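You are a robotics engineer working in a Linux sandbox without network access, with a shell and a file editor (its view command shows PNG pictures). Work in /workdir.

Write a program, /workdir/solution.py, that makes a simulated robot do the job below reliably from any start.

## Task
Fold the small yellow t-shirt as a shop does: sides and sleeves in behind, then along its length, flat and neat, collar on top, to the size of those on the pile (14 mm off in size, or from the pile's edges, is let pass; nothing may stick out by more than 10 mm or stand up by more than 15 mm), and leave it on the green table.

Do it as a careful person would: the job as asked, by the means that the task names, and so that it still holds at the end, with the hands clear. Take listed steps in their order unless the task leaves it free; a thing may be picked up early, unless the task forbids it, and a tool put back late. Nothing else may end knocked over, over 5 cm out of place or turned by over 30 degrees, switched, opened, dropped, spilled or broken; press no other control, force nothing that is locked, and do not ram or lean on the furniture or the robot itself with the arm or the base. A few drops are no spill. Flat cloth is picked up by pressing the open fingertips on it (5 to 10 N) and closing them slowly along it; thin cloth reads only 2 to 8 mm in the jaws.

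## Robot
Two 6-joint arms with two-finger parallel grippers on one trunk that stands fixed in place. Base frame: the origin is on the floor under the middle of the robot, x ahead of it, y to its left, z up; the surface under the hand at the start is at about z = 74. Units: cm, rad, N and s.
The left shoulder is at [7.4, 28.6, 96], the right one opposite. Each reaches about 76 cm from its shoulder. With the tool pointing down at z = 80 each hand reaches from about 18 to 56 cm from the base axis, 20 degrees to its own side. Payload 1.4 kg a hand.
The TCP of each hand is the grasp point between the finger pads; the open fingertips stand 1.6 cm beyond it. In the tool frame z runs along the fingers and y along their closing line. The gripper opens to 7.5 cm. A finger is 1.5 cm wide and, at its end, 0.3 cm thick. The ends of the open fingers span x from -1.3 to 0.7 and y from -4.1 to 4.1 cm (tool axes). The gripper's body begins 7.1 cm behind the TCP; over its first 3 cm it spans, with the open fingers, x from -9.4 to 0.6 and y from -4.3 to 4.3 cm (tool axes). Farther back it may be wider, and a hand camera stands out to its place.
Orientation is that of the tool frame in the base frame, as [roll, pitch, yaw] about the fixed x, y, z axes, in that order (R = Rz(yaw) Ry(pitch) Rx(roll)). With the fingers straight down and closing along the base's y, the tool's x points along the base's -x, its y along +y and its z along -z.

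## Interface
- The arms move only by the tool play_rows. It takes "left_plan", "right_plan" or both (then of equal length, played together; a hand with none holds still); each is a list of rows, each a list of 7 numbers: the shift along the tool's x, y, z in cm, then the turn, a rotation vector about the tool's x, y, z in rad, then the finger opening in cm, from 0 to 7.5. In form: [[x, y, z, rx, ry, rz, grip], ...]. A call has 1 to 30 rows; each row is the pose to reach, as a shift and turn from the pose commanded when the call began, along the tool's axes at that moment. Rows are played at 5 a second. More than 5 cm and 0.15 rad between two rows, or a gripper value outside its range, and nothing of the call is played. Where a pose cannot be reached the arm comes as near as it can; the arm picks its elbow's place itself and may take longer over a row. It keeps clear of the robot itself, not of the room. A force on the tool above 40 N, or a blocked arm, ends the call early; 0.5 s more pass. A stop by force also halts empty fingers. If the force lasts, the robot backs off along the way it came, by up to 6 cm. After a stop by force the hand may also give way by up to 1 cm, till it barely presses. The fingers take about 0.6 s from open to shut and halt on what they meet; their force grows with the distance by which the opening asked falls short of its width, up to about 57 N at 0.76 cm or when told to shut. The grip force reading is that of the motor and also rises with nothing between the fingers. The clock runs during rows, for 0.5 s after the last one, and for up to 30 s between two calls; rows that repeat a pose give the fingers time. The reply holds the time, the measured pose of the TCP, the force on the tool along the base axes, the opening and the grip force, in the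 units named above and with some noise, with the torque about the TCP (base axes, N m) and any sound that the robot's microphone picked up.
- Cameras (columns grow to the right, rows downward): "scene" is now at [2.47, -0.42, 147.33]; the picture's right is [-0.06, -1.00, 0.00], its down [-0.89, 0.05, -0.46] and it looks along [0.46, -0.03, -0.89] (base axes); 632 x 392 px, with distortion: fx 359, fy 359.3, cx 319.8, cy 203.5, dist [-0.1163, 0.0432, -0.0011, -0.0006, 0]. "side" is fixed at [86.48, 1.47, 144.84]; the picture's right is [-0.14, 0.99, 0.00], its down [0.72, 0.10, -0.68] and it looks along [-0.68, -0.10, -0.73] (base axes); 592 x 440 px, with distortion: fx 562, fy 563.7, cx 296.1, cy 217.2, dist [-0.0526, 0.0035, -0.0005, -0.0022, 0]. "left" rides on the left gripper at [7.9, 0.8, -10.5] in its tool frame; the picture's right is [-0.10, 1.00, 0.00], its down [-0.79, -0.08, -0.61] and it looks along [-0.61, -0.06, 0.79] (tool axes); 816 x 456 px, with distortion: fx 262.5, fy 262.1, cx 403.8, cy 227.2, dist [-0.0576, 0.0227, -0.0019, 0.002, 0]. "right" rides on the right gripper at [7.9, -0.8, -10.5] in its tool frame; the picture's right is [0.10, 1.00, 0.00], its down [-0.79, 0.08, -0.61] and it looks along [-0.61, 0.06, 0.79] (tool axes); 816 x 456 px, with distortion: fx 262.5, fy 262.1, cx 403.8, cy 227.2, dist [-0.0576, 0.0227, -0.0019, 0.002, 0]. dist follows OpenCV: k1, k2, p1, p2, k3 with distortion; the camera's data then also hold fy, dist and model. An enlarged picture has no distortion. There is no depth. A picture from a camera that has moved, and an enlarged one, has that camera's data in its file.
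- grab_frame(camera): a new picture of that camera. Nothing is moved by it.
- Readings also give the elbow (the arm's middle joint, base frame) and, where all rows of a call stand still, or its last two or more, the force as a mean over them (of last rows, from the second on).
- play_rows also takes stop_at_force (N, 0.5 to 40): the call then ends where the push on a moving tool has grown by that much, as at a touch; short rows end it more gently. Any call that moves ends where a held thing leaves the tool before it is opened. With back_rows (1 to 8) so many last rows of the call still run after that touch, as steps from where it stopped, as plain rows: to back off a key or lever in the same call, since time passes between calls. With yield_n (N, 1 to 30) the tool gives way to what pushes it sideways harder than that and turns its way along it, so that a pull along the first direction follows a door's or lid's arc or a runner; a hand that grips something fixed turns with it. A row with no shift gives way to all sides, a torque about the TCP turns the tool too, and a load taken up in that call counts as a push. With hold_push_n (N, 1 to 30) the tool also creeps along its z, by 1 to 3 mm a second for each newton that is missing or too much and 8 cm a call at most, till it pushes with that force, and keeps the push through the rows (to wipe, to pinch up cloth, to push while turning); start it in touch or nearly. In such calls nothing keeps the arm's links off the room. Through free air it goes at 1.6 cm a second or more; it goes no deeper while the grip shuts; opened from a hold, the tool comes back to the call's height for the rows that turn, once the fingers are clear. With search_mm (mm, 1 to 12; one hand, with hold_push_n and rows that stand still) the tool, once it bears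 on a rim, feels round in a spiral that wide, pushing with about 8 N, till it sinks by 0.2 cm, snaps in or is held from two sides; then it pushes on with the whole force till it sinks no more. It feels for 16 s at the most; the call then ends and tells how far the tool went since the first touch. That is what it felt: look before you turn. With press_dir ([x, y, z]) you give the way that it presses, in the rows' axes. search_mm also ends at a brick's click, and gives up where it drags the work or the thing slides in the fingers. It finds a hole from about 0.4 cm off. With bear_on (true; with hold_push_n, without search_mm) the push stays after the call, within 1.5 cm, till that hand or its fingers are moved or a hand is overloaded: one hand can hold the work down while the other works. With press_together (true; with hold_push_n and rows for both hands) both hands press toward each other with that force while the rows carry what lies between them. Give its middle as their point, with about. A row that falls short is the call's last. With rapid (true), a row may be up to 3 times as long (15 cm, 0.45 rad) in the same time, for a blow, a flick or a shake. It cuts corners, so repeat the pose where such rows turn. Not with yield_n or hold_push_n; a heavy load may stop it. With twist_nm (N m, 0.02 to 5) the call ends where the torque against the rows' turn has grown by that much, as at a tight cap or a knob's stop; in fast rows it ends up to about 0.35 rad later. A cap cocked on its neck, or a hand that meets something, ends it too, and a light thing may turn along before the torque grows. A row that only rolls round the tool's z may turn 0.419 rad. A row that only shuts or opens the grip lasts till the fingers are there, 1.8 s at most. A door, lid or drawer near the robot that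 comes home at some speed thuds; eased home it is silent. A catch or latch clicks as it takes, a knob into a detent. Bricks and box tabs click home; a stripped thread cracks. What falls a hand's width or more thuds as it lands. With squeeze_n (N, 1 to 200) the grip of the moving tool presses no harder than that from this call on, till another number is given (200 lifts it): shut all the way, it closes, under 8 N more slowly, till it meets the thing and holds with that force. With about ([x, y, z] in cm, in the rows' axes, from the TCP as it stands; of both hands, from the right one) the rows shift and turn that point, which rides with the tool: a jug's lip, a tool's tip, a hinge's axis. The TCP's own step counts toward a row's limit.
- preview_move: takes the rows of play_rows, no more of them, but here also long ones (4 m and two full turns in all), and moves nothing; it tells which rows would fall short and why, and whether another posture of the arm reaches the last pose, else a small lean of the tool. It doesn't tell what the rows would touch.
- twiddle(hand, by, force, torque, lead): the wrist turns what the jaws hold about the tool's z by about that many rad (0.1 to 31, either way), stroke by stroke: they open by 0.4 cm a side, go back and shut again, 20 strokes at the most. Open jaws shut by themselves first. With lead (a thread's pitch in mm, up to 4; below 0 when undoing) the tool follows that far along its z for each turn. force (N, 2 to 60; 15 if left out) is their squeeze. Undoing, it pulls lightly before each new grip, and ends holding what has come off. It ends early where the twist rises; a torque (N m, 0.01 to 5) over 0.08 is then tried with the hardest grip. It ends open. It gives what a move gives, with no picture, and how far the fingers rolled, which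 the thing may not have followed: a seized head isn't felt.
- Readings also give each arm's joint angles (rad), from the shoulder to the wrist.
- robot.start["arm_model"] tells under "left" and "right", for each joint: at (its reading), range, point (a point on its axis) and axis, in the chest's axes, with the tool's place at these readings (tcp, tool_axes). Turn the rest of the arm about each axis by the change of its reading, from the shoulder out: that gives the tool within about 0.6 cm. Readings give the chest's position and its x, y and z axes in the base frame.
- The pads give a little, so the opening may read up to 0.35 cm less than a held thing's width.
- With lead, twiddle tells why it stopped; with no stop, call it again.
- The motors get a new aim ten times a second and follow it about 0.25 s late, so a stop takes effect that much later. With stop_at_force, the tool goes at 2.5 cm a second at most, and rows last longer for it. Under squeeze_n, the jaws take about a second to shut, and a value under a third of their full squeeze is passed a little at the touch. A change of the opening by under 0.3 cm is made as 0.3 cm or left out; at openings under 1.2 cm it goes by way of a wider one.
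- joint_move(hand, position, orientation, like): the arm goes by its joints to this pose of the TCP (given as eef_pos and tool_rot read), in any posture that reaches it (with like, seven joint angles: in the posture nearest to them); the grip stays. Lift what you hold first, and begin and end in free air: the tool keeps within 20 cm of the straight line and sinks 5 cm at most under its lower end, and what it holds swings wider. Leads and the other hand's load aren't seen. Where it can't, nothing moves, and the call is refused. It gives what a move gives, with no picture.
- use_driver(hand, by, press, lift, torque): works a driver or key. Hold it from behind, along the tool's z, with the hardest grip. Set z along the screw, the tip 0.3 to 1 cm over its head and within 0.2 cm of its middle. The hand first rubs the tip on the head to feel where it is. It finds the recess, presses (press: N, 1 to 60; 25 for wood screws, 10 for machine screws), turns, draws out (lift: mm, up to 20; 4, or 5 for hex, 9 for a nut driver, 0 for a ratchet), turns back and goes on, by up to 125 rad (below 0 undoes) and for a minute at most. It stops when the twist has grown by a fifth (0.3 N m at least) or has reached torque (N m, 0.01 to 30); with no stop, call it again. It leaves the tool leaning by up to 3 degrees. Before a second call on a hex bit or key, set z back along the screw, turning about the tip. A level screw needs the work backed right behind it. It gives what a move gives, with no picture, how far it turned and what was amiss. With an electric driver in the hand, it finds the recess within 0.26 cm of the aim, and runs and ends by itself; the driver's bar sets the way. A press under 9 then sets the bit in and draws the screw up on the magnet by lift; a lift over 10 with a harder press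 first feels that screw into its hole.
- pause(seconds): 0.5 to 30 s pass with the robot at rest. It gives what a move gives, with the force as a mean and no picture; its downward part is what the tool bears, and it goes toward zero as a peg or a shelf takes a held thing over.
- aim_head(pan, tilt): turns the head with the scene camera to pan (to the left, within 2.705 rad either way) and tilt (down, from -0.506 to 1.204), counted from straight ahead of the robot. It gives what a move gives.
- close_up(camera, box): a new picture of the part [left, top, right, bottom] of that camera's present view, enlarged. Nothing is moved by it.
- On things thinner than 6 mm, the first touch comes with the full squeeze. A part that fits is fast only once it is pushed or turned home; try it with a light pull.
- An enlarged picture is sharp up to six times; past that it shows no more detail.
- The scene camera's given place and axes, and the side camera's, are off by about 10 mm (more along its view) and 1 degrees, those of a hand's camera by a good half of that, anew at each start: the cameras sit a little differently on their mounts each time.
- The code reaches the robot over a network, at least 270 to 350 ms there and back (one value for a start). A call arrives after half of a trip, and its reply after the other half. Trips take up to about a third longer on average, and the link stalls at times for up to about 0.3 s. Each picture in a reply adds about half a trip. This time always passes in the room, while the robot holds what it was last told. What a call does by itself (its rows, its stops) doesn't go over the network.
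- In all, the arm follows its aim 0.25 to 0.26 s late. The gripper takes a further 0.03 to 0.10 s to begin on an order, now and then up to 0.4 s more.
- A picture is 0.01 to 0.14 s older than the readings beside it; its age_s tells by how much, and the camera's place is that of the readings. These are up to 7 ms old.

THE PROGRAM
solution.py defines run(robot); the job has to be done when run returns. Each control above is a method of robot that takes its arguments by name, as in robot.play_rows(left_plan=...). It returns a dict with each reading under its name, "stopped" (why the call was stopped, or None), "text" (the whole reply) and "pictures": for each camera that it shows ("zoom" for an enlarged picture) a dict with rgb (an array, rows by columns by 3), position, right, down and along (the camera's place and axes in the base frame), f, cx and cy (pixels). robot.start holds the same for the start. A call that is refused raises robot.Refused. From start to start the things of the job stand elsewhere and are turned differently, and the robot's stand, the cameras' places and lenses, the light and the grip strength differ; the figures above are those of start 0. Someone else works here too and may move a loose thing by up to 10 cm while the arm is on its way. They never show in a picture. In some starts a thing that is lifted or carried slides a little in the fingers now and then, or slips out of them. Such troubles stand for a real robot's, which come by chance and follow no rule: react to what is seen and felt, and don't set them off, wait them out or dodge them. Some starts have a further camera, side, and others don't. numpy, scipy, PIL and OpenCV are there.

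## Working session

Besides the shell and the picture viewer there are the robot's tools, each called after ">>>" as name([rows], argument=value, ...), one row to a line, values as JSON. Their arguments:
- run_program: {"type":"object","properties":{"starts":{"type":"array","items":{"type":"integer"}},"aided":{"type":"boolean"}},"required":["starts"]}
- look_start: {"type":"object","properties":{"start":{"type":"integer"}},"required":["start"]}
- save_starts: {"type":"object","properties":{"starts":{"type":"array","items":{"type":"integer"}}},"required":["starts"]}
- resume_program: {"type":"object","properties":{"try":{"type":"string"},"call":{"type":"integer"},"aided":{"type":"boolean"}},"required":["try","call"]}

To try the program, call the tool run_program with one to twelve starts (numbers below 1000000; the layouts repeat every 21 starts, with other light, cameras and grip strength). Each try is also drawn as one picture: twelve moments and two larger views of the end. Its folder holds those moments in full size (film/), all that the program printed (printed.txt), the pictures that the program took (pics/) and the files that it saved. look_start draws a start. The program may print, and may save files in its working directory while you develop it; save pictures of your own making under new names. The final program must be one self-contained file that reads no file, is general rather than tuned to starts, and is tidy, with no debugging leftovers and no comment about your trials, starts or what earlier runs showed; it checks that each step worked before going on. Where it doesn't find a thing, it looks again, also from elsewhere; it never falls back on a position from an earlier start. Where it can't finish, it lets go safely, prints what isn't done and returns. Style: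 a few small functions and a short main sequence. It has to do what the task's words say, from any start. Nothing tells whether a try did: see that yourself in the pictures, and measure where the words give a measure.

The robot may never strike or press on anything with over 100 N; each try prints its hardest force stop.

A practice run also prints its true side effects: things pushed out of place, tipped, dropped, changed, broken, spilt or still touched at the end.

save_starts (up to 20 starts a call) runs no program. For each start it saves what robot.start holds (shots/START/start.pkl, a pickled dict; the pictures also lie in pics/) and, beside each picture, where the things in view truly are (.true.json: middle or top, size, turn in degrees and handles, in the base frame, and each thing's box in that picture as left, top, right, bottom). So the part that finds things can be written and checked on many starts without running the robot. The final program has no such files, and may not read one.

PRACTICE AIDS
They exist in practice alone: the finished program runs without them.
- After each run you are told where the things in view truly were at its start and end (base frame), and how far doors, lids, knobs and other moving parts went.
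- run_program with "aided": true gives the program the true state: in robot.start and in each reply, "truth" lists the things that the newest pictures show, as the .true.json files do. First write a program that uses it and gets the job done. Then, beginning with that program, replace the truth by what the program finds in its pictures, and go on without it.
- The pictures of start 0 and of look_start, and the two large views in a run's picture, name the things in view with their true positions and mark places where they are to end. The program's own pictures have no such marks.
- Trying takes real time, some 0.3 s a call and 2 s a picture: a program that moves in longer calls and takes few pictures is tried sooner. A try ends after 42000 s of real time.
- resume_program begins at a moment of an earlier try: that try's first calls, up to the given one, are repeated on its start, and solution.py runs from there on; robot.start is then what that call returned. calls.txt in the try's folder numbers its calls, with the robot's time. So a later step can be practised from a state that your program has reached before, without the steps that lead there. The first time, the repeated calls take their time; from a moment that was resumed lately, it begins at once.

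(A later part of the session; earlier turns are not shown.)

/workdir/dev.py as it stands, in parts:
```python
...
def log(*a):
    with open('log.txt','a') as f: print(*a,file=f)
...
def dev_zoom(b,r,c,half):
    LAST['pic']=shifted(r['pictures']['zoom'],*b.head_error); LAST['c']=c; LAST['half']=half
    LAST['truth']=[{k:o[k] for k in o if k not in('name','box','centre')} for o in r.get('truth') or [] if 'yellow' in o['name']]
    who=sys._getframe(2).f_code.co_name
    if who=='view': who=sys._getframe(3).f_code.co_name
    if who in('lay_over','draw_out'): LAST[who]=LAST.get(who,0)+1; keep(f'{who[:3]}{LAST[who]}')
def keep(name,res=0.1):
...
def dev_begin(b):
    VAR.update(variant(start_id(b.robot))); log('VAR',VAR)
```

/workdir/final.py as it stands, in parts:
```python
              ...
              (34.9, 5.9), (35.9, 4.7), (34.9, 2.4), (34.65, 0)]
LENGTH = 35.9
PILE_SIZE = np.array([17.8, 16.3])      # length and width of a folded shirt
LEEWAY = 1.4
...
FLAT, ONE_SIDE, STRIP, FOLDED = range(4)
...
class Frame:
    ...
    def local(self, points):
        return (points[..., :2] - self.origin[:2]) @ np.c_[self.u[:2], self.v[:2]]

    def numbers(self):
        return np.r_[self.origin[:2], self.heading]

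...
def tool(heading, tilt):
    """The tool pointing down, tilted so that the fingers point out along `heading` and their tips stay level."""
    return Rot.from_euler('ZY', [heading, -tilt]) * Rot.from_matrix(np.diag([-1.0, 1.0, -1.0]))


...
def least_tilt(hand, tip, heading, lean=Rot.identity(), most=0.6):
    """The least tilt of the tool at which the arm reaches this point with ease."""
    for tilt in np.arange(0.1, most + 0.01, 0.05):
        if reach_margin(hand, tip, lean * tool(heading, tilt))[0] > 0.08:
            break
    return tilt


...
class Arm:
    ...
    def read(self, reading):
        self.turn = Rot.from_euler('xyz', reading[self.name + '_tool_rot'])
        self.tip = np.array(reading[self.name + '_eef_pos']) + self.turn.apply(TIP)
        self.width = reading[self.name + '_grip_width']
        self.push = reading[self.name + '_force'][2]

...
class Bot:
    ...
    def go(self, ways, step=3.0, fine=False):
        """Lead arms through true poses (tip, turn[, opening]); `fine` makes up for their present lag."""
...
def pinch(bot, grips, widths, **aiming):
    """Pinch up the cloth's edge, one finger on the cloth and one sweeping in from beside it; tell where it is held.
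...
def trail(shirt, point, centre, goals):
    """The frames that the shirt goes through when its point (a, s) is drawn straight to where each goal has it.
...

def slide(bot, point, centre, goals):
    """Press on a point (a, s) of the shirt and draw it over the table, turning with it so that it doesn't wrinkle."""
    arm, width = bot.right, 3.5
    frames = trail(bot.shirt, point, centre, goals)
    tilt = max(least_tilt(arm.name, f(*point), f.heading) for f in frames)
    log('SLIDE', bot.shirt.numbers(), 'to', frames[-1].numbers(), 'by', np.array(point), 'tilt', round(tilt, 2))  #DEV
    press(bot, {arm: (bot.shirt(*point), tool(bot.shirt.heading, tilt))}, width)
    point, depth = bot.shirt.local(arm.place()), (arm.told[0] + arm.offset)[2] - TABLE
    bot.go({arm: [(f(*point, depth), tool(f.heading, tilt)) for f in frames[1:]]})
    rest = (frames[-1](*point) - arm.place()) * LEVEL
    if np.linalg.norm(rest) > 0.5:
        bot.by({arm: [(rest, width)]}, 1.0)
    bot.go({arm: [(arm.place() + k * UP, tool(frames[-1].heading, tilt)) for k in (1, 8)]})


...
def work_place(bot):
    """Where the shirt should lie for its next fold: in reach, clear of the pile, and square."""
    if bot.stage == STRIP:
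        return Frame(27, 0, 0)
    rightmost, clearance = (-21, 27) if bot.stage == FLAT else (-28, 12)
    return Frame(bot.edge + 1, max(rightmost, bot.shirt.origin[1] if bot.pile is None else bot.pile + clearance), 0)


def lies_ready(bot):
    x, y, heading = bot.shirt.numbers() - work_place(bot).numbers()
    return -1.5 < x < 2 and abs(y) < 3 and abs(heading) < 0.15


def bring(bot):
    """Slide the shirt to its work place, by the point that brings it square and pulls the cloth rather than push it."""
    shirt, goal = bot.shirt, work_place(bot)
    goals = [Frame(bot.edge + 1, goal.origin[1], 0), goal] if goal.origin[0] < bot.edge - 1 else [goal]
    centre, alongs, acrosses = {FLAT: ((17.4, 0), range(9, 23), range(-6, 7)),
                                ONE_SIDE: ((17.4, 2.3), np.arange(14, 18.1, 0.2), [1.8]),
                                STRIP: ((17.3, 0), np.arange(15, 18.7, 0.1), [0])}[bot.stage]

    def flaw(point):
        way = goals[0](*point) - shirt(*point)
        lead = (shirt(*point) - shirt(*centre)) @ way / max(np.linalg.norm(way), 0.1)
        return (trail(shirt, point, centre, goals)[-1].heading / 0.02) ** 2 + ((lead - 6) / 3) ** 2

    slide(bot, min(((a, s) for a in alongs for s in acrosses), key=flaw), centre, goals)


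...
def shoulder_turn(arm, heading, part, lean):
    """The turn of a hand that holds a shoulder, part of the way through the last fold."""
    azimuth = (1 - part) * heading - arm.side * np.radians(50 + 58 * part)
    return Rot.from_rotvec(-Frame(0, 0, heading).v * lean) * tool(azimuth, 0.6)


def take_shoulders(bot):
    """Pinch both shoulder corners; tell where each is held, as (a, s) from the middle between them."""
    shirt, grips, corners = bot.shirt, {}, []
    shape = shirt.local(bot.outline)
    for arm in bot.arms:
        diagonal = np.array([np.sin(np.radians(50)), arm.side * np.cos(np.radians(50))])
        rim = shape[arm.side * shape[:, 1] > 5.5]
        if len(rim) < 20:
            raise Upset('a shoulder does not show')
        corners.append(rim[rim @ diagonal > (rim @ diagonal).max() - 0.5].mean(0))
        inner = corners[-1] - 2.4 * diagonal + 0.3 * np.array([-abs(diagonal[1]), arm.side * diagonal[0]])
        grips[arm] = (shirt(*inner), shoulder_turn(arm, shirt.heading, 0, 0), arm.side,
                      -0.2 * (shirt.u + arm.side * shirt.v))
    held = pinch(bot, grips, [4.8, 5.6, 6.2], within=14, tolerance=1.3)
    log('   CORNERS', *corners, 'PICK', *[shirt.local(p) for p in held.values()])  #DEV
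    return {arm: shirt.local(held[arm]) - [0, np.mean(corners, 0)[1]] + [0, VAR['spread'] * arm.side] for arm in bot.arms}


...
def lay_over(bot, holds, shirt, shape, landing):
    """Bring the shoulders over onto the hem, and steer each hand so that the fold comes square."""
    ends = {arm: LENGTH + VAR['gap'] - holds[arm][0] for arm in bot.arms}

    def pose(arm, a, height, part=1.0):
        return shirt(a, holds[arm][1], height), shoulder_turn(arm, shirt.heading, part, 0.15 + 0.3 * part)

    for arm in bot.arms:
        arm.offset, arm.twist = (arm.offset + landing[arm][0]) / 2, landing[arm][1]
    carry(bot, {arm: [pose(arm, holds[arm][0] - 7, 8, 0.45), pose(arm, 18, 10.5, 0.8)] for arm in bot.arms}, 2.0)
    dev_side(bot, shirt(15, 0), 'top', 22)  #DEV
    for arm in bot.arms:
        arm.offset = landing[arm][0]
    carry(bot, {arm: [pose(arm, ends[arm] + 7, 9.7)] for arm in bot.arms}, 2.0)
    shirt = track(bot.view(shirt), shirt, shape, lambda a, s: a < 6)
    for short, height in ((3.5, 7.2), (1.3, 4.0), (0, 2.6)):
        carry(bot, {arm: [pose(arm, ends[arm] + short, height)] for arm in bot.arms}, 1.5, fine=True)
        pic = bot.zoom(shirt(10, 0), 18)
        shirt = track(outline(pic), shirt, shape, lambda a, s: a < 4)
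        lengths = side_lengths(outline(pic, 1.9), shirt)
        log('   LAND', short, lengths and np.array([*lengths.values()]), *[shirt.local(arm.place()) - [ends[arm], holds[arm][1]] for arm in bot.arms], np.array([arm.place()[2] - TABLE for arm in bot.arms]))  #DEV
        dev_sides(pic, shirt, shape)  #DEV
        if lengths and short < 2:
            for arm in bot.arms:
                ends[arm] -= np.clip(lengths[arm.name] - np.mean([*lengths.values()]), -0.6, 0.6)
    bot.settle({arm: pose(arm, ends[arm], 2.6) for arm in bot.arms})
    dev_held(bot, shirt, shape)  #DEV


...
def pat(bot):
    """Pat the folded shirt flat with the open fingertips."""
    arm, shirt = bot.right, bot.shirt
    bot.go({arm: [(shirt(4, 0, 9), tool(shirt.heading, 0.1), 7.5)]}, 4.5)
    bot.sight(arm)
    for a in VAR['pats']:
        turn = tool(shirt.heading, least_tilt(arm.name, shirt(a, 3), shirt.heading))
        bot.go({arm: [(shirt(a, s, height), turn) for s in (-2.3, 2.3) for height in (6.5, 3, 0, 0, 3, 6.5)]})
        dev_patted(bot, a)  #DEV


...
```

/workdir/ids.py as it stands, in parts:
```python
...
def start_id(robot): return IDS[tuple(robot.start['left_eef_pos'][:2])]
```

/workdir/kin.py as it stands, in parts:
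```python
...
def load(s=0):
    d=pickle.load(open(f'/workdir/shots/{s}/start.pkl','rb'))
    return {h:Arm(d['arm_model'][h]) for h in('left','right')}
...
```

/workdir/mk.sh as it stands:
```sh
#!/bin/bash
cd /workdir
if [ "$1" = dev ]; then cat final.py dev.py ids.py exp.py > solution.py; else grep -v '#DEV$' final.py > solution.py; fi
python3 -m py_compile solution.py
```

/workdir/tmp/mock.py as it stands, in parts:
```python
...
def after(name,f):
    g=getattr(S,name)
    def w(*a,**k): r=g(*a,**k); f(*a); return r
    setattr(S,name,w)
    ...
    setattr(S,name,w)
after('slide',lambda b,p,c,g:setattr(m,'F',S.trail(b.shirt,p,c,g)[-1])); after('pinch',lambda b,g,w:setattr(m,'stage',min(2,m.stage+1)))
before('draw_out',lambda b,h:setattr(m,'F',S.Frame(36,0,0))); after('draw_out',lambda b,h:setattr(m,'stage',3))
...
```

View /workdir/tmp/a.png

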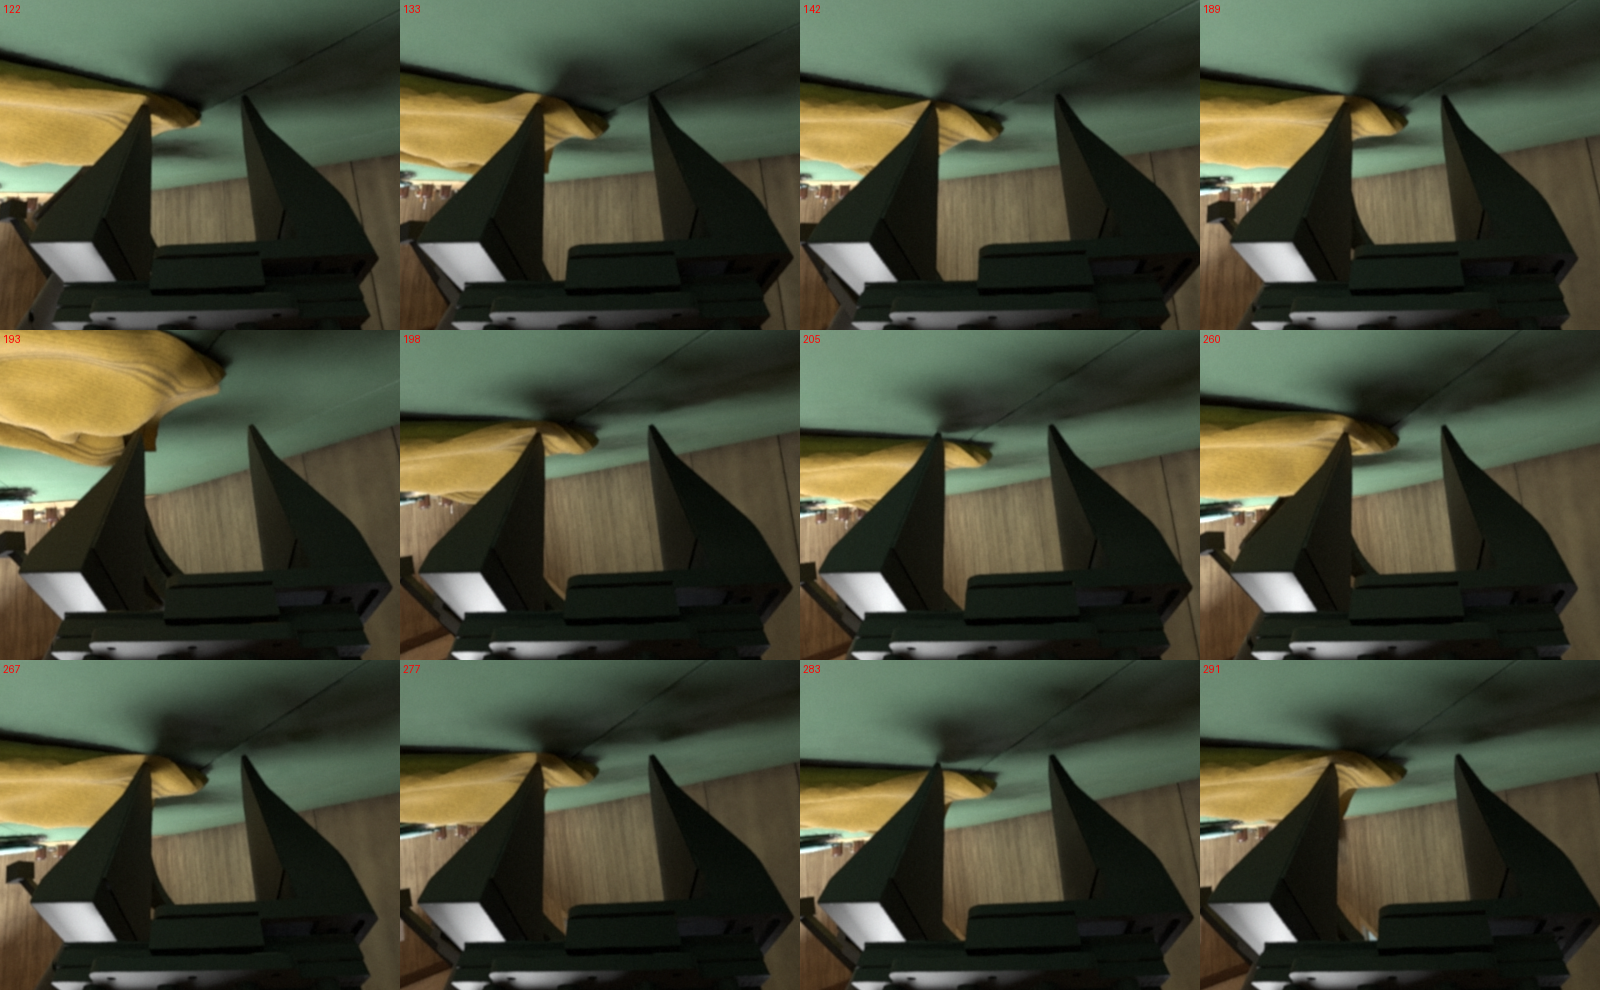

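```bash
cd /workdir; grep -h tipv runs/019_start*/log.txt | sort | awk '{printf "%s ", $0} NR%3==0{print ""}' | tr -s ' '; grep tipv runs/019_start0/log.txt; cat runs/019_start0/pics/198_left.json | head -c 900; echo; sed -n 195,200p runs/019_start0/calls.txt | cut -c1-200; cat tmp/shp.py; python3 tmp/shp.py 019
```

```text
 tipv left [-6.77 -0.77 11.72] tipv left [-6.79 -0.43 12.06] tipv left [-6.85 -0.97 12.31] 
 tipv left [-7.2 -0.4 11.54] tipv left [-7.24 -0.82 11.75] tipv left [-7.27 -0.31 10.88] 
 tipv left [-7.3 -1.09 11.99] tipv left [-7.5 -0.94 12.19] tipv left [-7.52 -1.03 12.73] 
 tipv left [-7.64 -0.96 12.91] tipv left [-7.83 -0.89 13.25] tipv left [-7.95 0.11 12.23] 
 tipv right [-6.03 1.01 11.3 ] tipv right [-6.45 1.09 11.18] tipv right [-7.09 0.84 12.19] 
 tipv right [-7.17 0.59 11.91] tipv right [-7.19 0.79 12.71] tipv right [-7.21 0.78 11.8 ] 
 tipv right [-7.3 1.14 11.47] tipv right [-7.48 1.09 11.91] tipv right [-7.85 0.63 12.29] 
 tipv right [-8.06 0.73 12.59] tipv right [-8.07 1.36 13.54] tipv right [-8.26 0.54 12.99] 
   tipv left [-7.24 -0.82 11.75]
   tipv right [-7.85  0.63 12.29]
{"position": [58.18, 18.67, 76.95], "right": [0.8717, 0.4857, 0.0655], "down": [0.0007, -0.1346, 0.9909], "along": [0.49, -0.8637, -0.1177], "f": 262.5, "cx": 403.8, "cy": 227.2, "fy": 262.1, "dist": [-0.0576, 0.0227, -0.0019, 0.002, 0], "model": "radial", "age_s": 0.034}
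195 303.4 s grab_frame
196 304.0 s close_up
197 308.9 s play_rows
198 309.2 s grab_frame
199 310.9 s play_rows
200 313.3 s play_rows
import re,glob,sys,numpy as np
def vec(t): return np.array([float(x) for x in re.findall(r'-?\d+\.?\d*',t)])
SG={'left':1,'right':-1}
for run in sys.argv[1].split(','):
  for d in sorted(glob.glob(f'runs/{run}_start*')):
    L=open(d+'/log.txt').read().split('\n'); on=False; st={h:{} for h in SG}; out=[]; k=0
    for l in L:
        if l.startswith('LAST') or '] fold_length' in l: on=True
        if '] park' in l and run>='018': on=False
        if not on: continue
        m=re.search(r'sight (left|right) (TOUCH)?.*turn (\[.*?\])',l)
        if m: st[m[1]]['T' if (m[2] or 'press' in l or st[m[1]].get('pressed')) else 'H']=vec(m[3]); st[m[1]]['last']=m[1]
        if 'TOUCH' in l and m: st[m[1]]['order']=True
        if 'MISS' in l:
            if run>='018':
                hs=[h for h in SG if st[h].pop('order',0)]
                for h,v in zip(hs,re.findall(r'\[.*?\]',l)): st[h]['miss']=vec(v)
            else:
                for h,v in re.findall(r"'(left|right)': array\((\[.*?\])",l): st[h]['miss']=vec(v)
        m=re.search(r'\] (pinch|shut) ([lr])\w* tip (\[.*?\]) F (\[.*?\]) w (\S+)',l)
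        if m:
            h={'l':'left','r':'right'}[m[2]]; F=vec(m[4])
            if F[2]>2.5 or m[1]=='shut':
                S=st[h]; dg=np.array([.766,SG[h]*.643]); ms=S.get('miss',np.zeros(3))[:2]; tw=S.get('T',np.zeros(3))-S.get('H',np.zeros(3))
                out.append(f"{m[2]} d{ms@dg:+.1f} t{ms@[-.643,SG[h]*.766]:+.1f} F{F[2]:.0f} w{float(m[5]):.2f}")
    print(run,d.split('start')[1].rjust(2),' | '.join(out))
019  0 l d-0.0 t+0.3 F3 w0.10 | r d+0.1 t+0.7 F5 w0.17 | l d+0.3 t-0.8 F7 w0.00 | l d-0.3 t-1.1 F3 w0.00 | r d+0.2 t+0.4 F5 w0.17 | l d-1.4 t-2.6 F3 w0.00 | l d+0.3 t-0.7 F4 w0.00 | r d+0.2 t+0.4 F5 w0.17 | l d+1.1 t+0.7 F3 w0.17
019  1 l d+0.0 t+0.8 F5 w0.18 | r d+0.0 t+0.9 F6 w0.00 | r d+0.3 t-0.1 F4 w0.26
019 10 l d+0.3 t+0.7 F4 w0.19 | r d+0.0 t+1.1 F5 w0.19
019 11 l d+0.0 t+0.5 F4 w0.21 | r d-0.0 t+0.8 F6 w0.27
019 13 l d+0.0 t-0.5 F4 w0.24 | r d-0.2 t+0.9 F5 w0.18
019 15 l d+0.1 t+0.7 F5 w0.10 | r d-0.2 t+0.3 F5 w0.21
019 17 l d-0.4 t+0.9 F4 w0.30 | r d+0.4 t+0.4 F4 w0.24
019 19 l d-0.4 t+0.7 F6 w0.25 | r d-0.6 t+0.5 F5 w0.20
019  3 l d-0.2 t+0.4 F4 w0.18 | r d+0.1 t+0.5 F5 w0.22
019  5 l d-0.4 t+0.4 F4 w0.40 | r d+0.3 t+0.0 F6 w0.36
019  6 l d+0.8 t+0.3 F6 w0.22 | r d-0.2 t+0.5 F4 w0.15
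019  7 l d-0.1 t+0.2 F5 w0.20 | r d+0.2 t+0.2 F4 w0.20
```

```bash
cd /workdir; cat > tmp/sh2.py <<'E'
import re,glob,sys,numpy as np
np.set_printoptions(precision=1,suppress=True,sign=' ',floatmode='fixed')
def vec(t): return np.array([float(x) for x in re.findall(r'-?\d+\.?\d*',t)])
for run in sys.argv[1].split(','):
  for d in sorted(glob.glob(f'runs/{run}_start*')):
    L=open(d+'/log.txt').read(); 
    if '] fold_length' not in L: continue
    L=L[L.index('] fold_length'):]; o=[]
    for h in('left','right'):
        m=re.findall(r'sight '+h+r' (TOUCH)? *at (\[.*?\]) off (\[.*?\])',L)
        if len(m)<3: continue
        land,hov,tch=[vec(x[2]) for x in m[:3]]
        o.append(f'{h[0]} hov-land {(hov-land)[:2]} tch-hov {(tch-hov)}')
    ms=re.search(r'MISS (\[.*?\]) (\[.*?\])',L); hem=re.findall(r'HEM (\[.*?\]) short \S+ (\[.*?\]) (\[.*?\])',L)
    print(d[-8:].replace('start',''),*o,'miss',ms and vec(ms[1])[:2],ms and vec(ms[2])[:2],'hem',*[vec(x) for x in (hem[-1][1:] if hem else [])])
E
python3 tmp/sh2.py 018,019
```

```text
8_1 l hov-land [ 0.0 -0.1] tch-hov [ 0.1  0.0 -0.0] r hov-land [ 0.0  0.0] tch-hov [ 0.0  0.0  0.0] miss None None hem
_10 l hov-land [-0.2  0.2] tch-hov [ 0.6 -0.7  0.2] r hov-land [-1.1 -0.0] tch-hov [ 0.7  1.1 -0.9] miss [-0.6  0.4] [-1.0 -1.4] hem [-1.9 -1.8] [-2.6 -0.4]
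_13 l hov-land [-0.0  0.1] tch-hov [ 1.5 -0.9  0.0] r hov-land [-0.1 -0.1] tch-hov [ 1.3  0.9  0.0] miss [-1.5  0.7] [-1.3 -0.9] hem [-3.6 -0.3] [-3.3  0.6]
_15 l hov-land [ 0.0  0.1] tch-hov [-0.1  0.0  0.3] r hov-land [ 0.0  0.0] tch-hov [ 0.0  0.0  0.0] miss None None hem
_17 l hov-land [ 0.4  0.2] tch-hov [ 1.4 -1.2 -0.3] r hov-land [-0.4  0.3] tch-hov [-0.1  1.1  0.2] miss [-1.3  1.1] [ 0.2 -0.8] hem [-2.1  0.2] [-2.2  0.7]
_19 l hov-land [-0.2 -0.0] tch-hov [ 0.3 -0.4 -0.2] r hov-land [ 0.1 -0.5] tch-hov [ 0.4  0.2 -0.4] miss [-0.7  0.5] [-0.5 -0.2] hem [-2.2  0.1] [-1.9  0.8]
8_3 l hov-land [ 0.2  0.6] tch-hov [ 0.0 -0.2  0.4] r hov-land [-0.0  0.1] tch-hov [ 0.6  1.2 -0.0] miss [ 0.2 -0.1] [-0.8 -1.1] hem [-2.6  0.9] [-2.7  1.2]
8_6 l hov-land [-0.4 -0.1] tch-hov [ 0.4 -0.5  0.0] r hov-land [ 0.4 -0.5] tch-hov [ 0.5  0.9  0.2] miss [-0.5  0.5] [-0.4 -0.5] hem [-3.0 -1.0] [-3.1 -0.3]
8_7 l hov-land [ 0.2  0.5] tch-hov [ 0.0 -0.5  0.0] r hov-land [-0.4  0.2] tch-hov [ 0.2  1.0  0.2] miss [-0.2  0.5] [-0.0 -0.8] hem [-2.5 -0.2] [-1.9  0.6]
9_0 l hov-land [ 0.2  0.7] tch-hov [ 0.5 -0.7  0.0] r hov-land [ 0.1 -0.3] tch-hov [ 0.4  0.8  0.1] miss [-0.2  0.2] [-0.3 -0.6] hem [-3.4 -0.3] [-2.1  0.5]
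9_1 l hov-land [ 0.4  0.6] tch-hov [ 0.0 -0.3 -0.7] r hov-land [-0.2 -0.7] tch-hov [ 0.1  0.5 -0.6] miss [-0.5  0.6] [-0.5 -0.7] hem [-0.9  1.6] [-0.8  1.8]
_10 l hov-land [ 0.1 -0.0] tch-hov [ 0.3 -1.0  0.0] r hov-land [-0.4  0.0] tch-hov [ 0.4  0.9 -0.1] miss [-0.2  0.8] [-0.7 -0.9] hem [-1.8 -0.7] [-2.1  0.1]
_11 l hov-land [ 0.3  0.4] tch-hov [ 0.5 -0.7  0.0] r hov-land [-0.2  0.3] tch-hov [ 0.5  0.8  0.2] miss [-0.3  0.4] [-0.5 -0.6] hem [-2.5  0.4] [-2.5  1.2]
_13 l hov-land [ 0.3  0.3] tch-hov [ 1.1 -0.5 -0.0] r hov-land [-0.4 -0.1] tch-hov [ 0.8  1.0  0.3] miss [-1.4  0.5] [-0.7 -0.6] hem [-3.0  0.1] [-3.0  0.5]
_15 l hov-land [ 0.9  1.3] tch-hov [ 0.6 -0.6 -0.3] r hov-land [-0.5  0.4] tch-hov [ 0.0  0.2 -0.2] miss [-0.4  0.6] [-0.3 -0.1] hem [-1.4  1.0] [-0.7  1.5]
_17 l hov-land [-0.1  0.0] tch-hov [ 0.7 -0.4 -0.1] r hov-land [-0.4  0.3] tch-hov [ 0.0  0.9  0.1] miss [-0.9  0.4] [ 0.0 -0.6] hem [-2.7  0.1] [-1.8  0.7]
_19 l hov-land [-0.1  0.4] tch-hov [ 0.1 -0.3 -0.5] r hov-land [ 0.1 -0.2] tch-hov [ 0.5 -0.1 -0.2] miss [-0.7  0.3] [-0.8  0.0] hem [-1.6 -0.0] [-0.3  0.7]
9_3 l hov-land [ 0.1  0.5] tch-hov [ 0.5 -0.2  0.3] r hov-land [-0.1  0.1] tch-hov [ 0.3  0.5  0.1] miss [-0.5  0.1] [-0.3 -0.5] hem [-2.4 -0.7] [-2.5 -0.5]
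9_5 l hov-land [-0.1  0.2] tch-hov [ 0.8 -0.3  0.1] r hov-land [ 0.2  0.3] tch-hov [-0.0  0.3 -0.1] miss [-0.6  0.1] [ 0.2 -0.2] hem [-2.4  0.4] [-2.3  1.0]
9_6 l hov-land [ 0.6  1.0] tch-hov [-0.3 -1.2 -0.3] r hov-land [ 0.0  0.3] tch-hov [ 0.2  0.4  0.9] miss [ 0.5  0.7] [-0.4 -0.2] hem [-1.4  0.5] [-1.6  1.2]
9_7 l hov-land [ 0.3  0.5] tch-hov [ 0.2 -0.2  0.3] r hov-land [-0.1  0.3] tch-hov [ 0.2  0.6  0.3] miss [-0.1  0.1] [-0.0 -0.3] hem [-2.8  0.0] [-2.4  1.2]
```

```bash
cd /workdir; cp final.py tmp/final_019.py; python3 - <<'E'
s=open('final.py').read()
def rep(a,b):
    global s
    assert s.count(a)==1,(s.count(a),a); s=s.replace(a,b)
rep('''def slide(bot, point, centre, goals):
    """Press on a point (a, s) of the shirt and draw it over the table, turning with it so that it doesn't wrinkle."""
    arm, width = bot.right, 3.5
    frames = trail(bot.shirt, point, centre, goals)
''','''def slide(bot, point, frames, width):
    """Press on a point (a, s) of the shirt and draw it over the table, turning with it so that it doesn't wrinkle."""
    arm = bot.right
''')
rep('''    x, y, heading = bot.shirt.numbers() - work_place(bot).numbers()
    return -1.5 < x < 2 and abs(y) < 3 and abs(heading) < 0.15
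''','''    x, y, _ = bot.shirt(30, 0) - work_place(bot)(30, 0)
    return -2 < x < 2.3 and abs(y) < 3.5 and (bot.stage > FLAT or abs(bot.shirt.heading) < 0.12)
''')
rep('''    centre, alongs, acrosses = {FLAT: ((17.4, 0), range(9, 23), range(-6, 7)),
                                ONE_SIDE: ((17.4, 2.3), np.arange(14, 18.1, 0.2), [1.8]),
                                STRIP: ((17.3, 0), np.arange(15, 18.7, 0.1), [0])}[bot.stage]
''','''    centre, alongs, acrosses, width = {FLAT: ((17.4, 0), range(9, 23), range(-6, 7), 3.5),
                                       ONE_SIDE: ((18.0, 2.3), np.arange(16, 18.5, 0.2), [VAR['s']], 7.5),
                                       STRIP: ((17.3, 0), np.arange(15, 18.7, 0.1), [0], 4.0)}[bot.stage]
''')
rep('''    slide(bot, min(((a, s) for a in alongs for s in acrosses), key=flaw), centre, goals)
''','''    best = min(((a, s) for a in alongs for s in acrosses), key=flaw)
    slide(bot, best, trail(shirt, best, centre, goals), width)
''')
rep('''    shirt, grips, corners = bot.shirt, {}, []
''','''    shirt, grips, corners = bot.shirt, {}, {}
''')
rep('''        corners.append(rim[rim @ diagonal > (rim @ diagonal).max() - 0.5].mean(0))
        inner = corners[-1] - 2.4 * diagonal + 0.3 * np.array([-abs(diagonal[1]), arm.side * diagonal[0]])
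        grips[arm] = (shirt(*inner), shoulder_turn(arm, shirt.heading, 0, 0), arm.side,
                      -0.2 * (shirt.u + arm.side * shirt.v))
    held = pinch(bot, grips, [4.8, 5.6, 6.2], within=14, tolerance=1.3)
    log('   CORNERS', *corners, 'PICK', *[shirt.local(p) for p in held.values()])  #DEV
    return {arm: shirt.local(held[arm]) - [0, np.mean(corners, 0)[1]] + [0, VAR['spread'] * arm.side] for arm in bot.arms}
''','''        corners[arm] = rim[rim @ diagonal > (rim @ diagonal).max() - 0.5].mean(0)
        grips[arm] = (shirt(*corners[arm] - [2.0, 1.3 * arm.side]), shoulder_turn(arm, shirt.heading, 0, 0), arm.side,
                      -0.2 * shirt.u - 0.45 * arm.side * shirt.v)
    held = pinch(bot, grips, [4.8, 5.6, 6.2], within=14)
    log('   CORNERS', *corners.values(), 'PICK', *[shirt.local(held[arm]) - corners[arm] for arm in bot.arms])  #DEV
    half = (corners[bot.left][1] - corners[bot.right][1]) / 2 + 0.25
    return {arm: shirt.local(held[arm]) - corners[arm] + [SHOULDER, arm.side * half] for arm in bot.arms}
''')
rep('''    ends = {arm: LENGTH + VAR['gap'] - holds[arm][0] for arm in bot.arms}
''','''    ends = {arm: LENGTH + 1.5 - holds[arm][0] for arm in bot.arms}
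''')
rep('''LENGTH = 35.9
''','''LENGTH, SHOULDER = 35.9, 34.4           # from the hem to the collar's tips, and to the folded shoulders' corners
''')
rep('''    for a in VAR['pats']:
        turn = tool(shirt.heading, least_tilt(arm.name, shirt(a, 3), shirt.heading))
        bot.go({arm: [(shirt(a, s, height), turn) for s in (-2.3, 2.3) for height in (6.5, 3, 0, 0, 3, 6.5)]})
''','''    for a, across in VAR['pats']:
        turn = tool(shirt.heading, least_tilt(arm.name, shirt(a, 3), shirt.heading))
        bot.go({arm: [(shirt(a, s, height), turn) for s in (-across, across) for height in (6.5, 3, VAR['deep'], VAR['deep'], 3, 6.5)]})
''')
open('final.py','w').write(s)
s=open('dev.py').read()
rep("VAR.update(variant(start_id(b.robot)))","VAR.update(variant(b.robot))")
rep("if who in('lay_over','draw_out')","if who in('lay_over','draw_out')")
open('dev.py','w').write(s)
s=open('tmp/mock.py').read()
rep("after('slide',lambda b,p,c,g:setattr(m,'F',S.trail(b.shirt,p,c,g)[-1]))","after('slide',lambda b,p,f,w:setattr(m,'F',f[-1]))")
open('tmp/mock.py','w').write(s)
E
cat > exp.py <<'E'
def variant(robot):
    k=int(round(sum(robot.start['left_eef_pos'])*100+sum(robot.start['right_eef_pos'])*100))
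    return dict(s=[3.7,5.0][k%2],deep=[0,-1.0][k//2%2],pats=[(15.5,3.0),(15.5,1.0),(12.5,2.0),(9.5,2.8),(6.5,1.0),(4,2.5),(14,1.0),(16.3,2.0)])
E
sed -i 's/ ids.py / /' mk.sh; ./mk.sh dev && python3 tmp/mock.py && grep -E 'SLIDE|CORNERS|SIZE' tmp/log.txt; head -c 600 ids.py; ls shots
```

```text
Folded to 16.8 x 15.8 cm.
211.59999999999997
SLIDE [ 36.05 -11.98   0.2 ] to [ 34.78 -20.04  -0.01] by [19 -4] tilt 0.25
SLIDE [ 34.84 -20.01  -0.  ] to [ 34.74 -27.94  -0.  ] by [18.   3.7] tilt 0.1
SLIDE [ 34.82 -27.84  -0.01] to [27.    0.09 -0.01] by [17.3  0. ] tilt 0.35
   CORNERS [34.42  6.81] [34.39 -6.89] PICK [-3.08 -0.44] [-3.07  0.44]
   SIZE E len 16.8 hem 0 wid 15.8 {'left': np.float64(17.046113605608266), 'right': np.float64(17.07085095166865)}
   SIZE P len 16.8 hem 0 wid 15.8 {'left': np.float64(17.046113605608266), 'right': np.float64(17.07085095166865)}
IDS={(35.89, 24.5): 3, (34.77, 18.98): 184, (26.81, 5.77): 8, (32.88, 7.31): 5, (30.74, 12.9): 17, (35.91, 16.41): 79, (36.35, 15.75): 9, (26.49, 7.7): 2, (26.31, 6.64): 11, (36.34, 15.93): 13, (26.74, 6.84): 6, (30.5, 13.5): 163, (33.79, 21.43): 14, (35.36, 17.88): 19, (34.17, 20.1): 205, (34.04, 19.97): 100, (30.74, 13.03): 268, (36.32, 23.1): 142, (34.92, 18.66): 7, (26.79, 6.34): 0, (28.55, 17.18): 121, (33.08, 21.51): 226, (25.7, 8.82): 10, (33.12, 21.88): 18, (34.76, 18.84): 15, (28.65, 17.05): 58, (35.77, 16.73): 37, (34.96, 18.9): 12, (35.92, 16.34): 16, (26.38, 6.72): 4, (32.2, 8.74):0
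1
10
100
11
12
121
13
14
142
15
16
163
17
18
184
19
2
205
226
247
268
3
37
4
5
58
6
7
79
8
9
```

```bash
cd /workdir; python3 - <<'E'
import pickle,solution as S
class R: pass
for s in [2,4,8,9,12,14,16,18,0,3,17,19]:
    r=R(); r.start=pickle.load(open(f'shots/{s}/start.pkl','rb')); v=S.variant(r); print(s,v['s'],v['deep'],'side' in r.start['pictures'])
E
```

```text
2 5.0 0 True
4 5.0 0 True
8 3.7 -1.0 True
9 5.0 -1.0 True
12 5.0 0 True
14 3.7 0 True
16 5.0 0 True
18 3.7 0 True
0 3.7 -1.0 True
3 3.7 -1.0 True
17 3.7 -1.0 True
19 3.7 0 True
```

>>> run_program(starts=[2,4,8,9,12,14,16,18,0,3,17,19], aided=true)

```text
start 2: the program ran to its end; ended at 229 s after 148 calls; force stops 0; side effects: none; picture: runs/020_start2/film.png
truly, at the start (base frame, cm): green table top [59.0, -30.0, 74.0], turned -90.0 degrees; small yellow t-shirt middle [49.4, -19.2, 74.2], its own corners (two of the hem, then the upper outer ends) [[28.6, -28.0, 74.2], [34.9, -1.8, 74.5], [62.9, -0.9, 74.3], [53.1, -41.6, 74.3]], the middle of its top edge [65.1, -23.0, 74.2], 100% lying open; folded teal t-shirt middle [40.6, -57.6, 77.0], turned -125.0 degrees
truly, at the end (base frame, cm): green table top [59.0, -30.0, 74.0], turned -90.0 degrees; small yellow t-shirt middle [46.5, -3.2, 75.3], its own corners (two of the hem, then the upper outer ends) [[37.2, -9.0, 74.7], [37.4, 0.7, 74.6], [45.9, -5.3, 74.5], [45.5, 1.4, 75.6]], the middle of its top edge [39.0, -3.7, 74.6], 27% lying open; folded teal t-shirt middle [40.6, -57.6, 77.0], turned -125.0 degrees; folded white t-shirt middle [40.7, -58.4, 75.0], turned -127.0 degrees
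Folded to 17.0 x 16.0 cm.

start 4: the program ran to its end; ended at 235 s after 145 calls; force stops 0; side effects: none; picture: runs/020_start4/film.png
truly, at the start (base frame, cm): green table top [64.0, -30.0, 74.0], turned -90.0 degrees; small yellow t-shirt middle [49.0, -21.6, 74.2], its own corners (two of the hem, then the upper outer ends) [[32.2, -36.8, 74.2], [29.5, -10.1, 74.5], [55.5, 0.1, 74.3], [59.8, -41.5, 74.3]], the middle of its top edge [65.0, -19.9, 74.2], 100% lying open
truly, at the end (base frame, cm): green table top [64.0, -30.0, 74.0], turned -90.0 degrees; small yellow t-shirt middle [45.6, -0.7, 75.3], its own corners (two of the hem, then the upper outer ends) [[37.0, -6.3, 74.7], [37.4, 2.8, 74.5], [45.7, -3.3, 74.7], [43.8, 2.9, 75.6]], the middle of its top edge [37.6, -1.1, 74.7], 27% lying open; folded teal t-shirt middle [46.0, -59.9, 77.0], turned -71.0 degrees; folded white t-shirt middle [47.1, -59.9, 75.0], turned -74.0 degrees
Folded to 16.4 x 16.2 cm.

start 8: the program ran to its end; ended at 251 s after 146 calls; force stops 0; side effects: none; picture: runs/020_start8/film.png
truly, at the start (base frame, cm): green table top [59.0, -30.0, 74.0], turned -90.0 degrees; small yellow t-shirt middle [47.7, -20.6, 74.2], its own corners (two of the hem, then the upper outer ends) [[27.5, -30.9, 74.2], [31.8, -4.4, 74.5], [59.7, -1.3, 74.3], [53.0, -42.6, 74.3]], the middle of its top edge [63.5, -23.1, 74.2], 100% lying open; folded teal t-shirt middle [39.5, -60.0, 77.0], turned -57.0 degrees; folded white t-shirt middle [40.5, -60.1, 75.0], turned -60.0 degrees
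truly, at the end (base frame, cm): green table top [59.0, -30.0, 74.0], turned -90.0 degrees; small yellow t-shirt middle [42.5, -2.8, 75.1], its own corners (two of the hem, then the upper outer ends) [[32.1, -3.3, 75.1], [33.7, 2.0, 74.7], [43.4, -4.4, 74.5], [41.2, 0.9, 75.4]], the middle of its top edge [35.2, -2.5, 74.9], 29% lying open; folded teal t-shirt middle [39.5, -60.0, 77.0], turned -57.0 degrees; folded white t-shirt middle [40.5, -60.1, 75.0], turned -60.0 degrees
Folded to 17.5 x 16.8 cm.

start 9: the program ran to its end; ended at 255 s after 151 calls; force stops 0; side effects: none; picture: runs/020_start9/film.png
truly, at the start (base frame, cm): green table top [64.0, -25.0, 74.0], turned -90.0 degrees; small yellow t-shirt middle [52.7, -15.9, 74.2], its own corners (two of the hem, then the upper outer ends) [[34.5, -29.4, 74.2], [34.4, -2.5, 74.5], [61.4, 5.0, 74.3], [61.5, -36.8, 74.3]], the middle of its top edge [68.7, -15.8, 74.2], 100% lying open
truly, at the end (base frame, cm): green table top [64.0, -25.0, 74.0], turned -90.0 degrees; small yellow t-shirt middle [44.2, -4.9, 75.1], its own corners (two of the hem, then the upper outer ends) [[33.9, -9.0, 74.7], [35.0, -1.0, 74.7], [45.0, -5.4, 74.5], [42.9, -1.9, 75.5]], the middle of its top edge [36.9, -4.6, 74.7], 30% lying open; folded teal t-shirt middle [46.3, -55.8, 77.0], turned -54.0 degrees; folded white t-shirt middle [47.3, -56.1, 75.0], turned -57.0 degrees
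Folded to 17.5 x 17.0 cm.

start 12: the program ran to its end; ended at 246 s after 154 calls; force stops 0; side effects: none; picture: runs/020_start12/film.png
truly, at the start (base frame, cm): green table top [64.0, -20.0, 74.0], turned -90.0 degrees; small yellow t-shirt middle [53.0, -6.7, 74.2], its own corners (two of the hem, then the upper outer ends) [[34.2, -19.5, 74.2], [35.3, 7.4, 74.5], [62.5, 13.8, 74.3], [60.9, -27.9, 74.3]], the middle of its top edge [69.0, -7.3, 74.2], 100% lying open
truly, at the end (base frame, cm): green table top [64.0, -20.0, 74.0], turned -90.0 degrees; small yellow t-shirt middle [44.6, -1.1, 75.2], its own corners (two of the hem, then the upper outer ends) [[35.3, -5.9, 74.7], [35.3, 2.2, 74.8], [47.1, -2.3, 74.5], [43.0, 2.7, 75.6]], the middle of its top edge [37.1, -1.2, 74.6], 28% lying open; folded teal t-shirt middle [54.3, -49.9, 77.0], turned -56.0 degrees; folded white t-shirt middle [55.3, -50.1, 75.0], turned -59.0 degrees
Folded to 17.0 x 16.2 cm.

start 14: the program ran to its end; ended at 236 s after 155 calls; force stops 0; side effects: none; picture: runs/020_start14/film.png
truly, at the start (base frame, cm): green table top [64.0, -15.0, 74.0], turned -90.0 degrees; small yellow t-shirt middle [57.0, -6.2, 74.2], its own corners (two of the hem, then the upper outer ends) [[37.3, -17.5, 74.2], [40.5, 9.3, 74.5], [68.1, 13.5, 74.3], [63.2, -28.0, 74.3]], the middle of its top edge [72.9, -8.1, 74.2], 100% lying open; folded teal t-shirt middle [45.5, -41.8, 77.0], turned -121.0 degrees; folded white t-shirt middle [45.7, -42.8, 75.0], turned -124.0 degrees
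truly, at the end (base frame, cm): green table top [64.0, -15.0, 74.0], turned -90.0 degrees; small yellow t-shirt middle [47.3, -0.8, 75.1], its own corners (two of the hem, then the upper outer ends) [[37.8, -6.4, 74.7], [37.5, 3.4, 75.3], [46.4, -3.1, 74.5], [45.9, 2.3, 75.8]], the middle of its top edge [40.4, -2.2, 74.6], 30% lying open; folded teal t-shirt middle [45.5, -41.8, 77.0], turned -121.0 degrees; folded white t-shirt middle [45.7, -42.8, 75.0], turned -124.0 degrees
Folded to 17.4 x 17.1 cm.

start 16: the program ran to its end; ended at 560 s after 367 calls; force stops 0; side effects: none; picture: runs/020_start16/film.png
truly, at the start (base frame, cm): green table top [64.0, -20.0, 74.0], turned -90.0 degrees; small yellow t-shirt middle [50.0, -11.8, 74.2], its own corners (two of the hem, then the upper outer ends) [[31.6, -25.1, 74.2], [31.9, 1.9, 74.5], [59.0, 9.0, 74.3], [58.5, -32.8, 74.3]], the middle of its top edge [66.0, -12.0, 74.2], 100% lying open
truly, at the end (base frame, cm): green table top [64.0, -20.0, 74.0], turned -90.0 degrees; small yellow t-shirt middle [49.4, -21.4, 74.6], its own corners (two of the hem, then the upper outer ends) [[31.5, -26.5, 74.7], [35.9, -8.1, 74.4], [54.2, -4.1, 74.3], [58.1, -20.8, 76.4]], the middle of its top edge [64.6, -23.2, 74.2], 71% lying open
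Looking again: the fingers caught no cloth.
Looking again: the fingers caught no cloth.
Looking again: the fingers caught no cloth.
Looking again: the fingers caught no cloth.
Looking again: the fingers caught no cloth.
Looking again: the fingers caught no cloth.
Looking again: the fingers caught no cloth.
Looking again: the fingers caught no cloth.
Looking again: the fingers caught no cloth.
Looking again: the fingers caught no cloth.
Looking again: the fingers caught no cloth.
Not done: the folds did not succeed.

start 18: the program ran to its end; ended at 584 s after 407 calls; force stops 0; side effects: none; picture: runs/020_start18/film.png
truly, at the start (base frame, cm): green table top [64.0, -15.0, 74.0], turned -90.0 degrees; small yellow t-shirt middle [53.3, -7.4, 74.2], its own corners (two of the hem, then the upper outer ends) [[34.7, -20.3, 74.2], [35.5, 6.6, 74.5], [62.7, 13.2, 74.3], [61.4, -28.6, 74.3]], the middle of its top edge [69.3, -7.9, 74.2], 100% lying open
truly, at the end (base frame, cm): green table top [64.0, -15.0, 74.0], turned -90.0 degrees; small yellow t-shirt middle [49.3, -23.9, 74.7], its own corners (two of the hem, then the upper outer ends) [[32.5, -30.9, 74.7], [31.9, -11.8, 74.5], [52.9, -23.4, 77.8], [59.2, -22.1, 75.3]], the middle of its top edge [65.3, -22.7, 74.2], 63% lying open
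Looking again: the side does not follow the sleeve.
Looking again: the fingers caught no cloth.
Looking again: the fingers caught no cloth.
Looking again: the fingers caught no cloth.
Looking again: the fingers caught no cloth.
Looking again: the fingers caught no cloth.
Looking again: the fingers caught no cloth.
Looking again: the fingers caught no cloth.
Looking again: the fingers caught no cloth.
Not done: the folds did not succeed.

start 0: the program ran to its end; ended at 244 s after 146 calls; force stops 0; side effects: none; picture: runs/020_start0/film.png
truly, at the start (base frame, cm): green table top [64.0, -30.0, 74.0], turned -90.0 degrees; small yellow t-shirt middle [52.1, -21.9, 74.2], its own corners (two of the hem, then the upper outer ends) [[35.4, -37.2, 74.2], [32.5, -10.4, 74.5], [58.6, -0.2, 74.3], [63.0, -41.7, 74.3]], the middle of its top edge [68.1, -20.2, 74.2], 100% lying open; folded teal t-shirt middle [41.4, -57.4, 77.0], turned -83.0 degrees; folded white t-shirt middle [42.6, -57.6, 75.0], turned -85.0 degrees
truly, at the end (base frame, cm): green table top [64.0, -30.0, 74.0], turned -90.0 degrees; small yellow t-shirt middle [45.3, -0.6, 75.1], its own corners (two of the hem, then the upper outer ends) [[34.9, -3.6, 74.7], [37.2, 7.5, 74.7], [44.7, -3.8, 74.9], [44.0, 2.8, 75.0]], the middle of its top edge [37.8, -0.1, 74.7], 31% lying open; folded teal t-shirt middle [41.4, -57.4, 77.0], turned -83.0 degrees; folded white t-shirt middle [42.6, -57.6, 75.0], turned -85.0 degrees
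Folded to 17.6 x 17.3 cm.

start 3: the program ran to its end; ended at 249 s after 145 calls; force stops 0; side effects: none; picture: runs/020_start3/film.png
truly, at the start (base frame, cm): green table top [64.0, -20.0, 74.0], turned -90.0 degrees; small yellow t-shirt middle [52.7, -7.8, 74.2], its own corners (two of the hem, then the upper outer ends) [[33.0, -19.0, 74.2], [36.2, 7.7, 74.5], [63.9, 11.9, 74.3], [58.9, -29.7, 74.3]], the middle of its top edge [68.6, -9.8, 74.2], 100% lying open
truly, at the end (base frame, cm): green table top [64.0, -20.0, 74.0], turned -90.0 degrees; small yellow t-shirt middle [41.7, -2.1, 75.1], its own corners (two of the hem, then the upper outer ends) [[31.8, -6.1, 74.7], [33.8, 5.2, 74.7], [43.2, -1.7, 74.5], [40.0, 1.0, 75.9]], the middle of its top edge [33.8, -2.2, 74.6], 30% lying open; folded teal t-shirt middle [50.2, -47.1, 77.0], turned -120.0 degrees; folded white t-shirt middle [50.5, -48.2, 75.0], turned -123.0 degrees
Folded to 17.1 x 17.5 cm.

start 17: the program ran to its end; ended at 244 s after 147 calls; force stops 0; side effects: none; picture: runs/020_start17/film.png
truly, at the start (base frame, cm): green table top [64.0, -20.0, 74.0], turned -90.0 degrees; small yellow t-shirt middle [56.2, -8.6, 74.2], its own corners (two of the hem, then the upper outer ends) [[37.4, -21.3, 74.2], [38.6, 5.6, 74.5], [65.8, 11.9, 74.3], [64.0, -29.9, 74.3]], the middle of its top edge [72.2, -9.3, 74.2], 100% lying open; folded teal t-shirt middle [42.1, -50.4, 77.0], turned -87.0 degrees
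truly, at the end (base frame, cm): green table top [64.0, -20.0, 74.0], turned -90.0 degrees; small yellow t-shirt middle [43.4, -4.8, 75.1], its own corners (two of the hem, then the upper outer ends) [[32.7, -7.4, 75.0], [34.2, 0.9, 74.6], [46.7, -6.8, 74.5], [42.3, -0.2, 76.0]], the middle of its top edge [36.3, -4.4, 74.6], 29% lying open; folded teal t-shirt middle [42.1, -50.4, 77.0], turned -87.0 degrees; folded white t-shirt middle [43.1, -51.1, 75.0], turned -90.0 degrees
Folded to 17.5 x 15.7 cm.

start 19: the program ran to its end; ended at 214 s after 136 calls; force stops 0; side effects: none; picture: runs/020_start19/film.png
truly, at the start (base frame, cm): green table top [59.0, -20.0, 74.0], turned -90.0 degrees; small yellow t-shirt middle [46.1, -10.9, 74.2], its own corners (two of the hem, then the upper outer ends) [[27.8, -24.3, 74.2], [27.9, 2.6, 74.5], [54.9, 10.0, 74.3], [54.8, -31.8, 74.3]], the middle of its top edge [62.1, -11.0, 74.2], 100% lying open; folded teal t-shirt middle [45.8, -46.3, 77.0], turned -70.0 degrees; folded white t-shirt middle [46.9, -46.2, 75.0], turned -73.0 degrees
truly, at the end (base frame, cm): green table top [59.0, -20.0, 74.0], turned -90.0 degrees; small yellow t-shirt middle [44.4, -2.8, 75.2], its own corners (two of the hem, then the upper outer ends) [[34.2, -4.9, 75.0], [34.9, 1.6, 74.8], [47.4, -3.8, 74.5], [43.4, 1.6, 76.3]], the middle of its top edge [37.0, -2.7, 74.6], 28% lying open; folded teal t-shirt middle [45.8, -46.3, 77.0], turned -70.0 degrees; folded white t-shirt middle [46.9, -46.2, 75.0], turned -73.0 degrees
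Folded to 17.2 x 15.9 cm.
```

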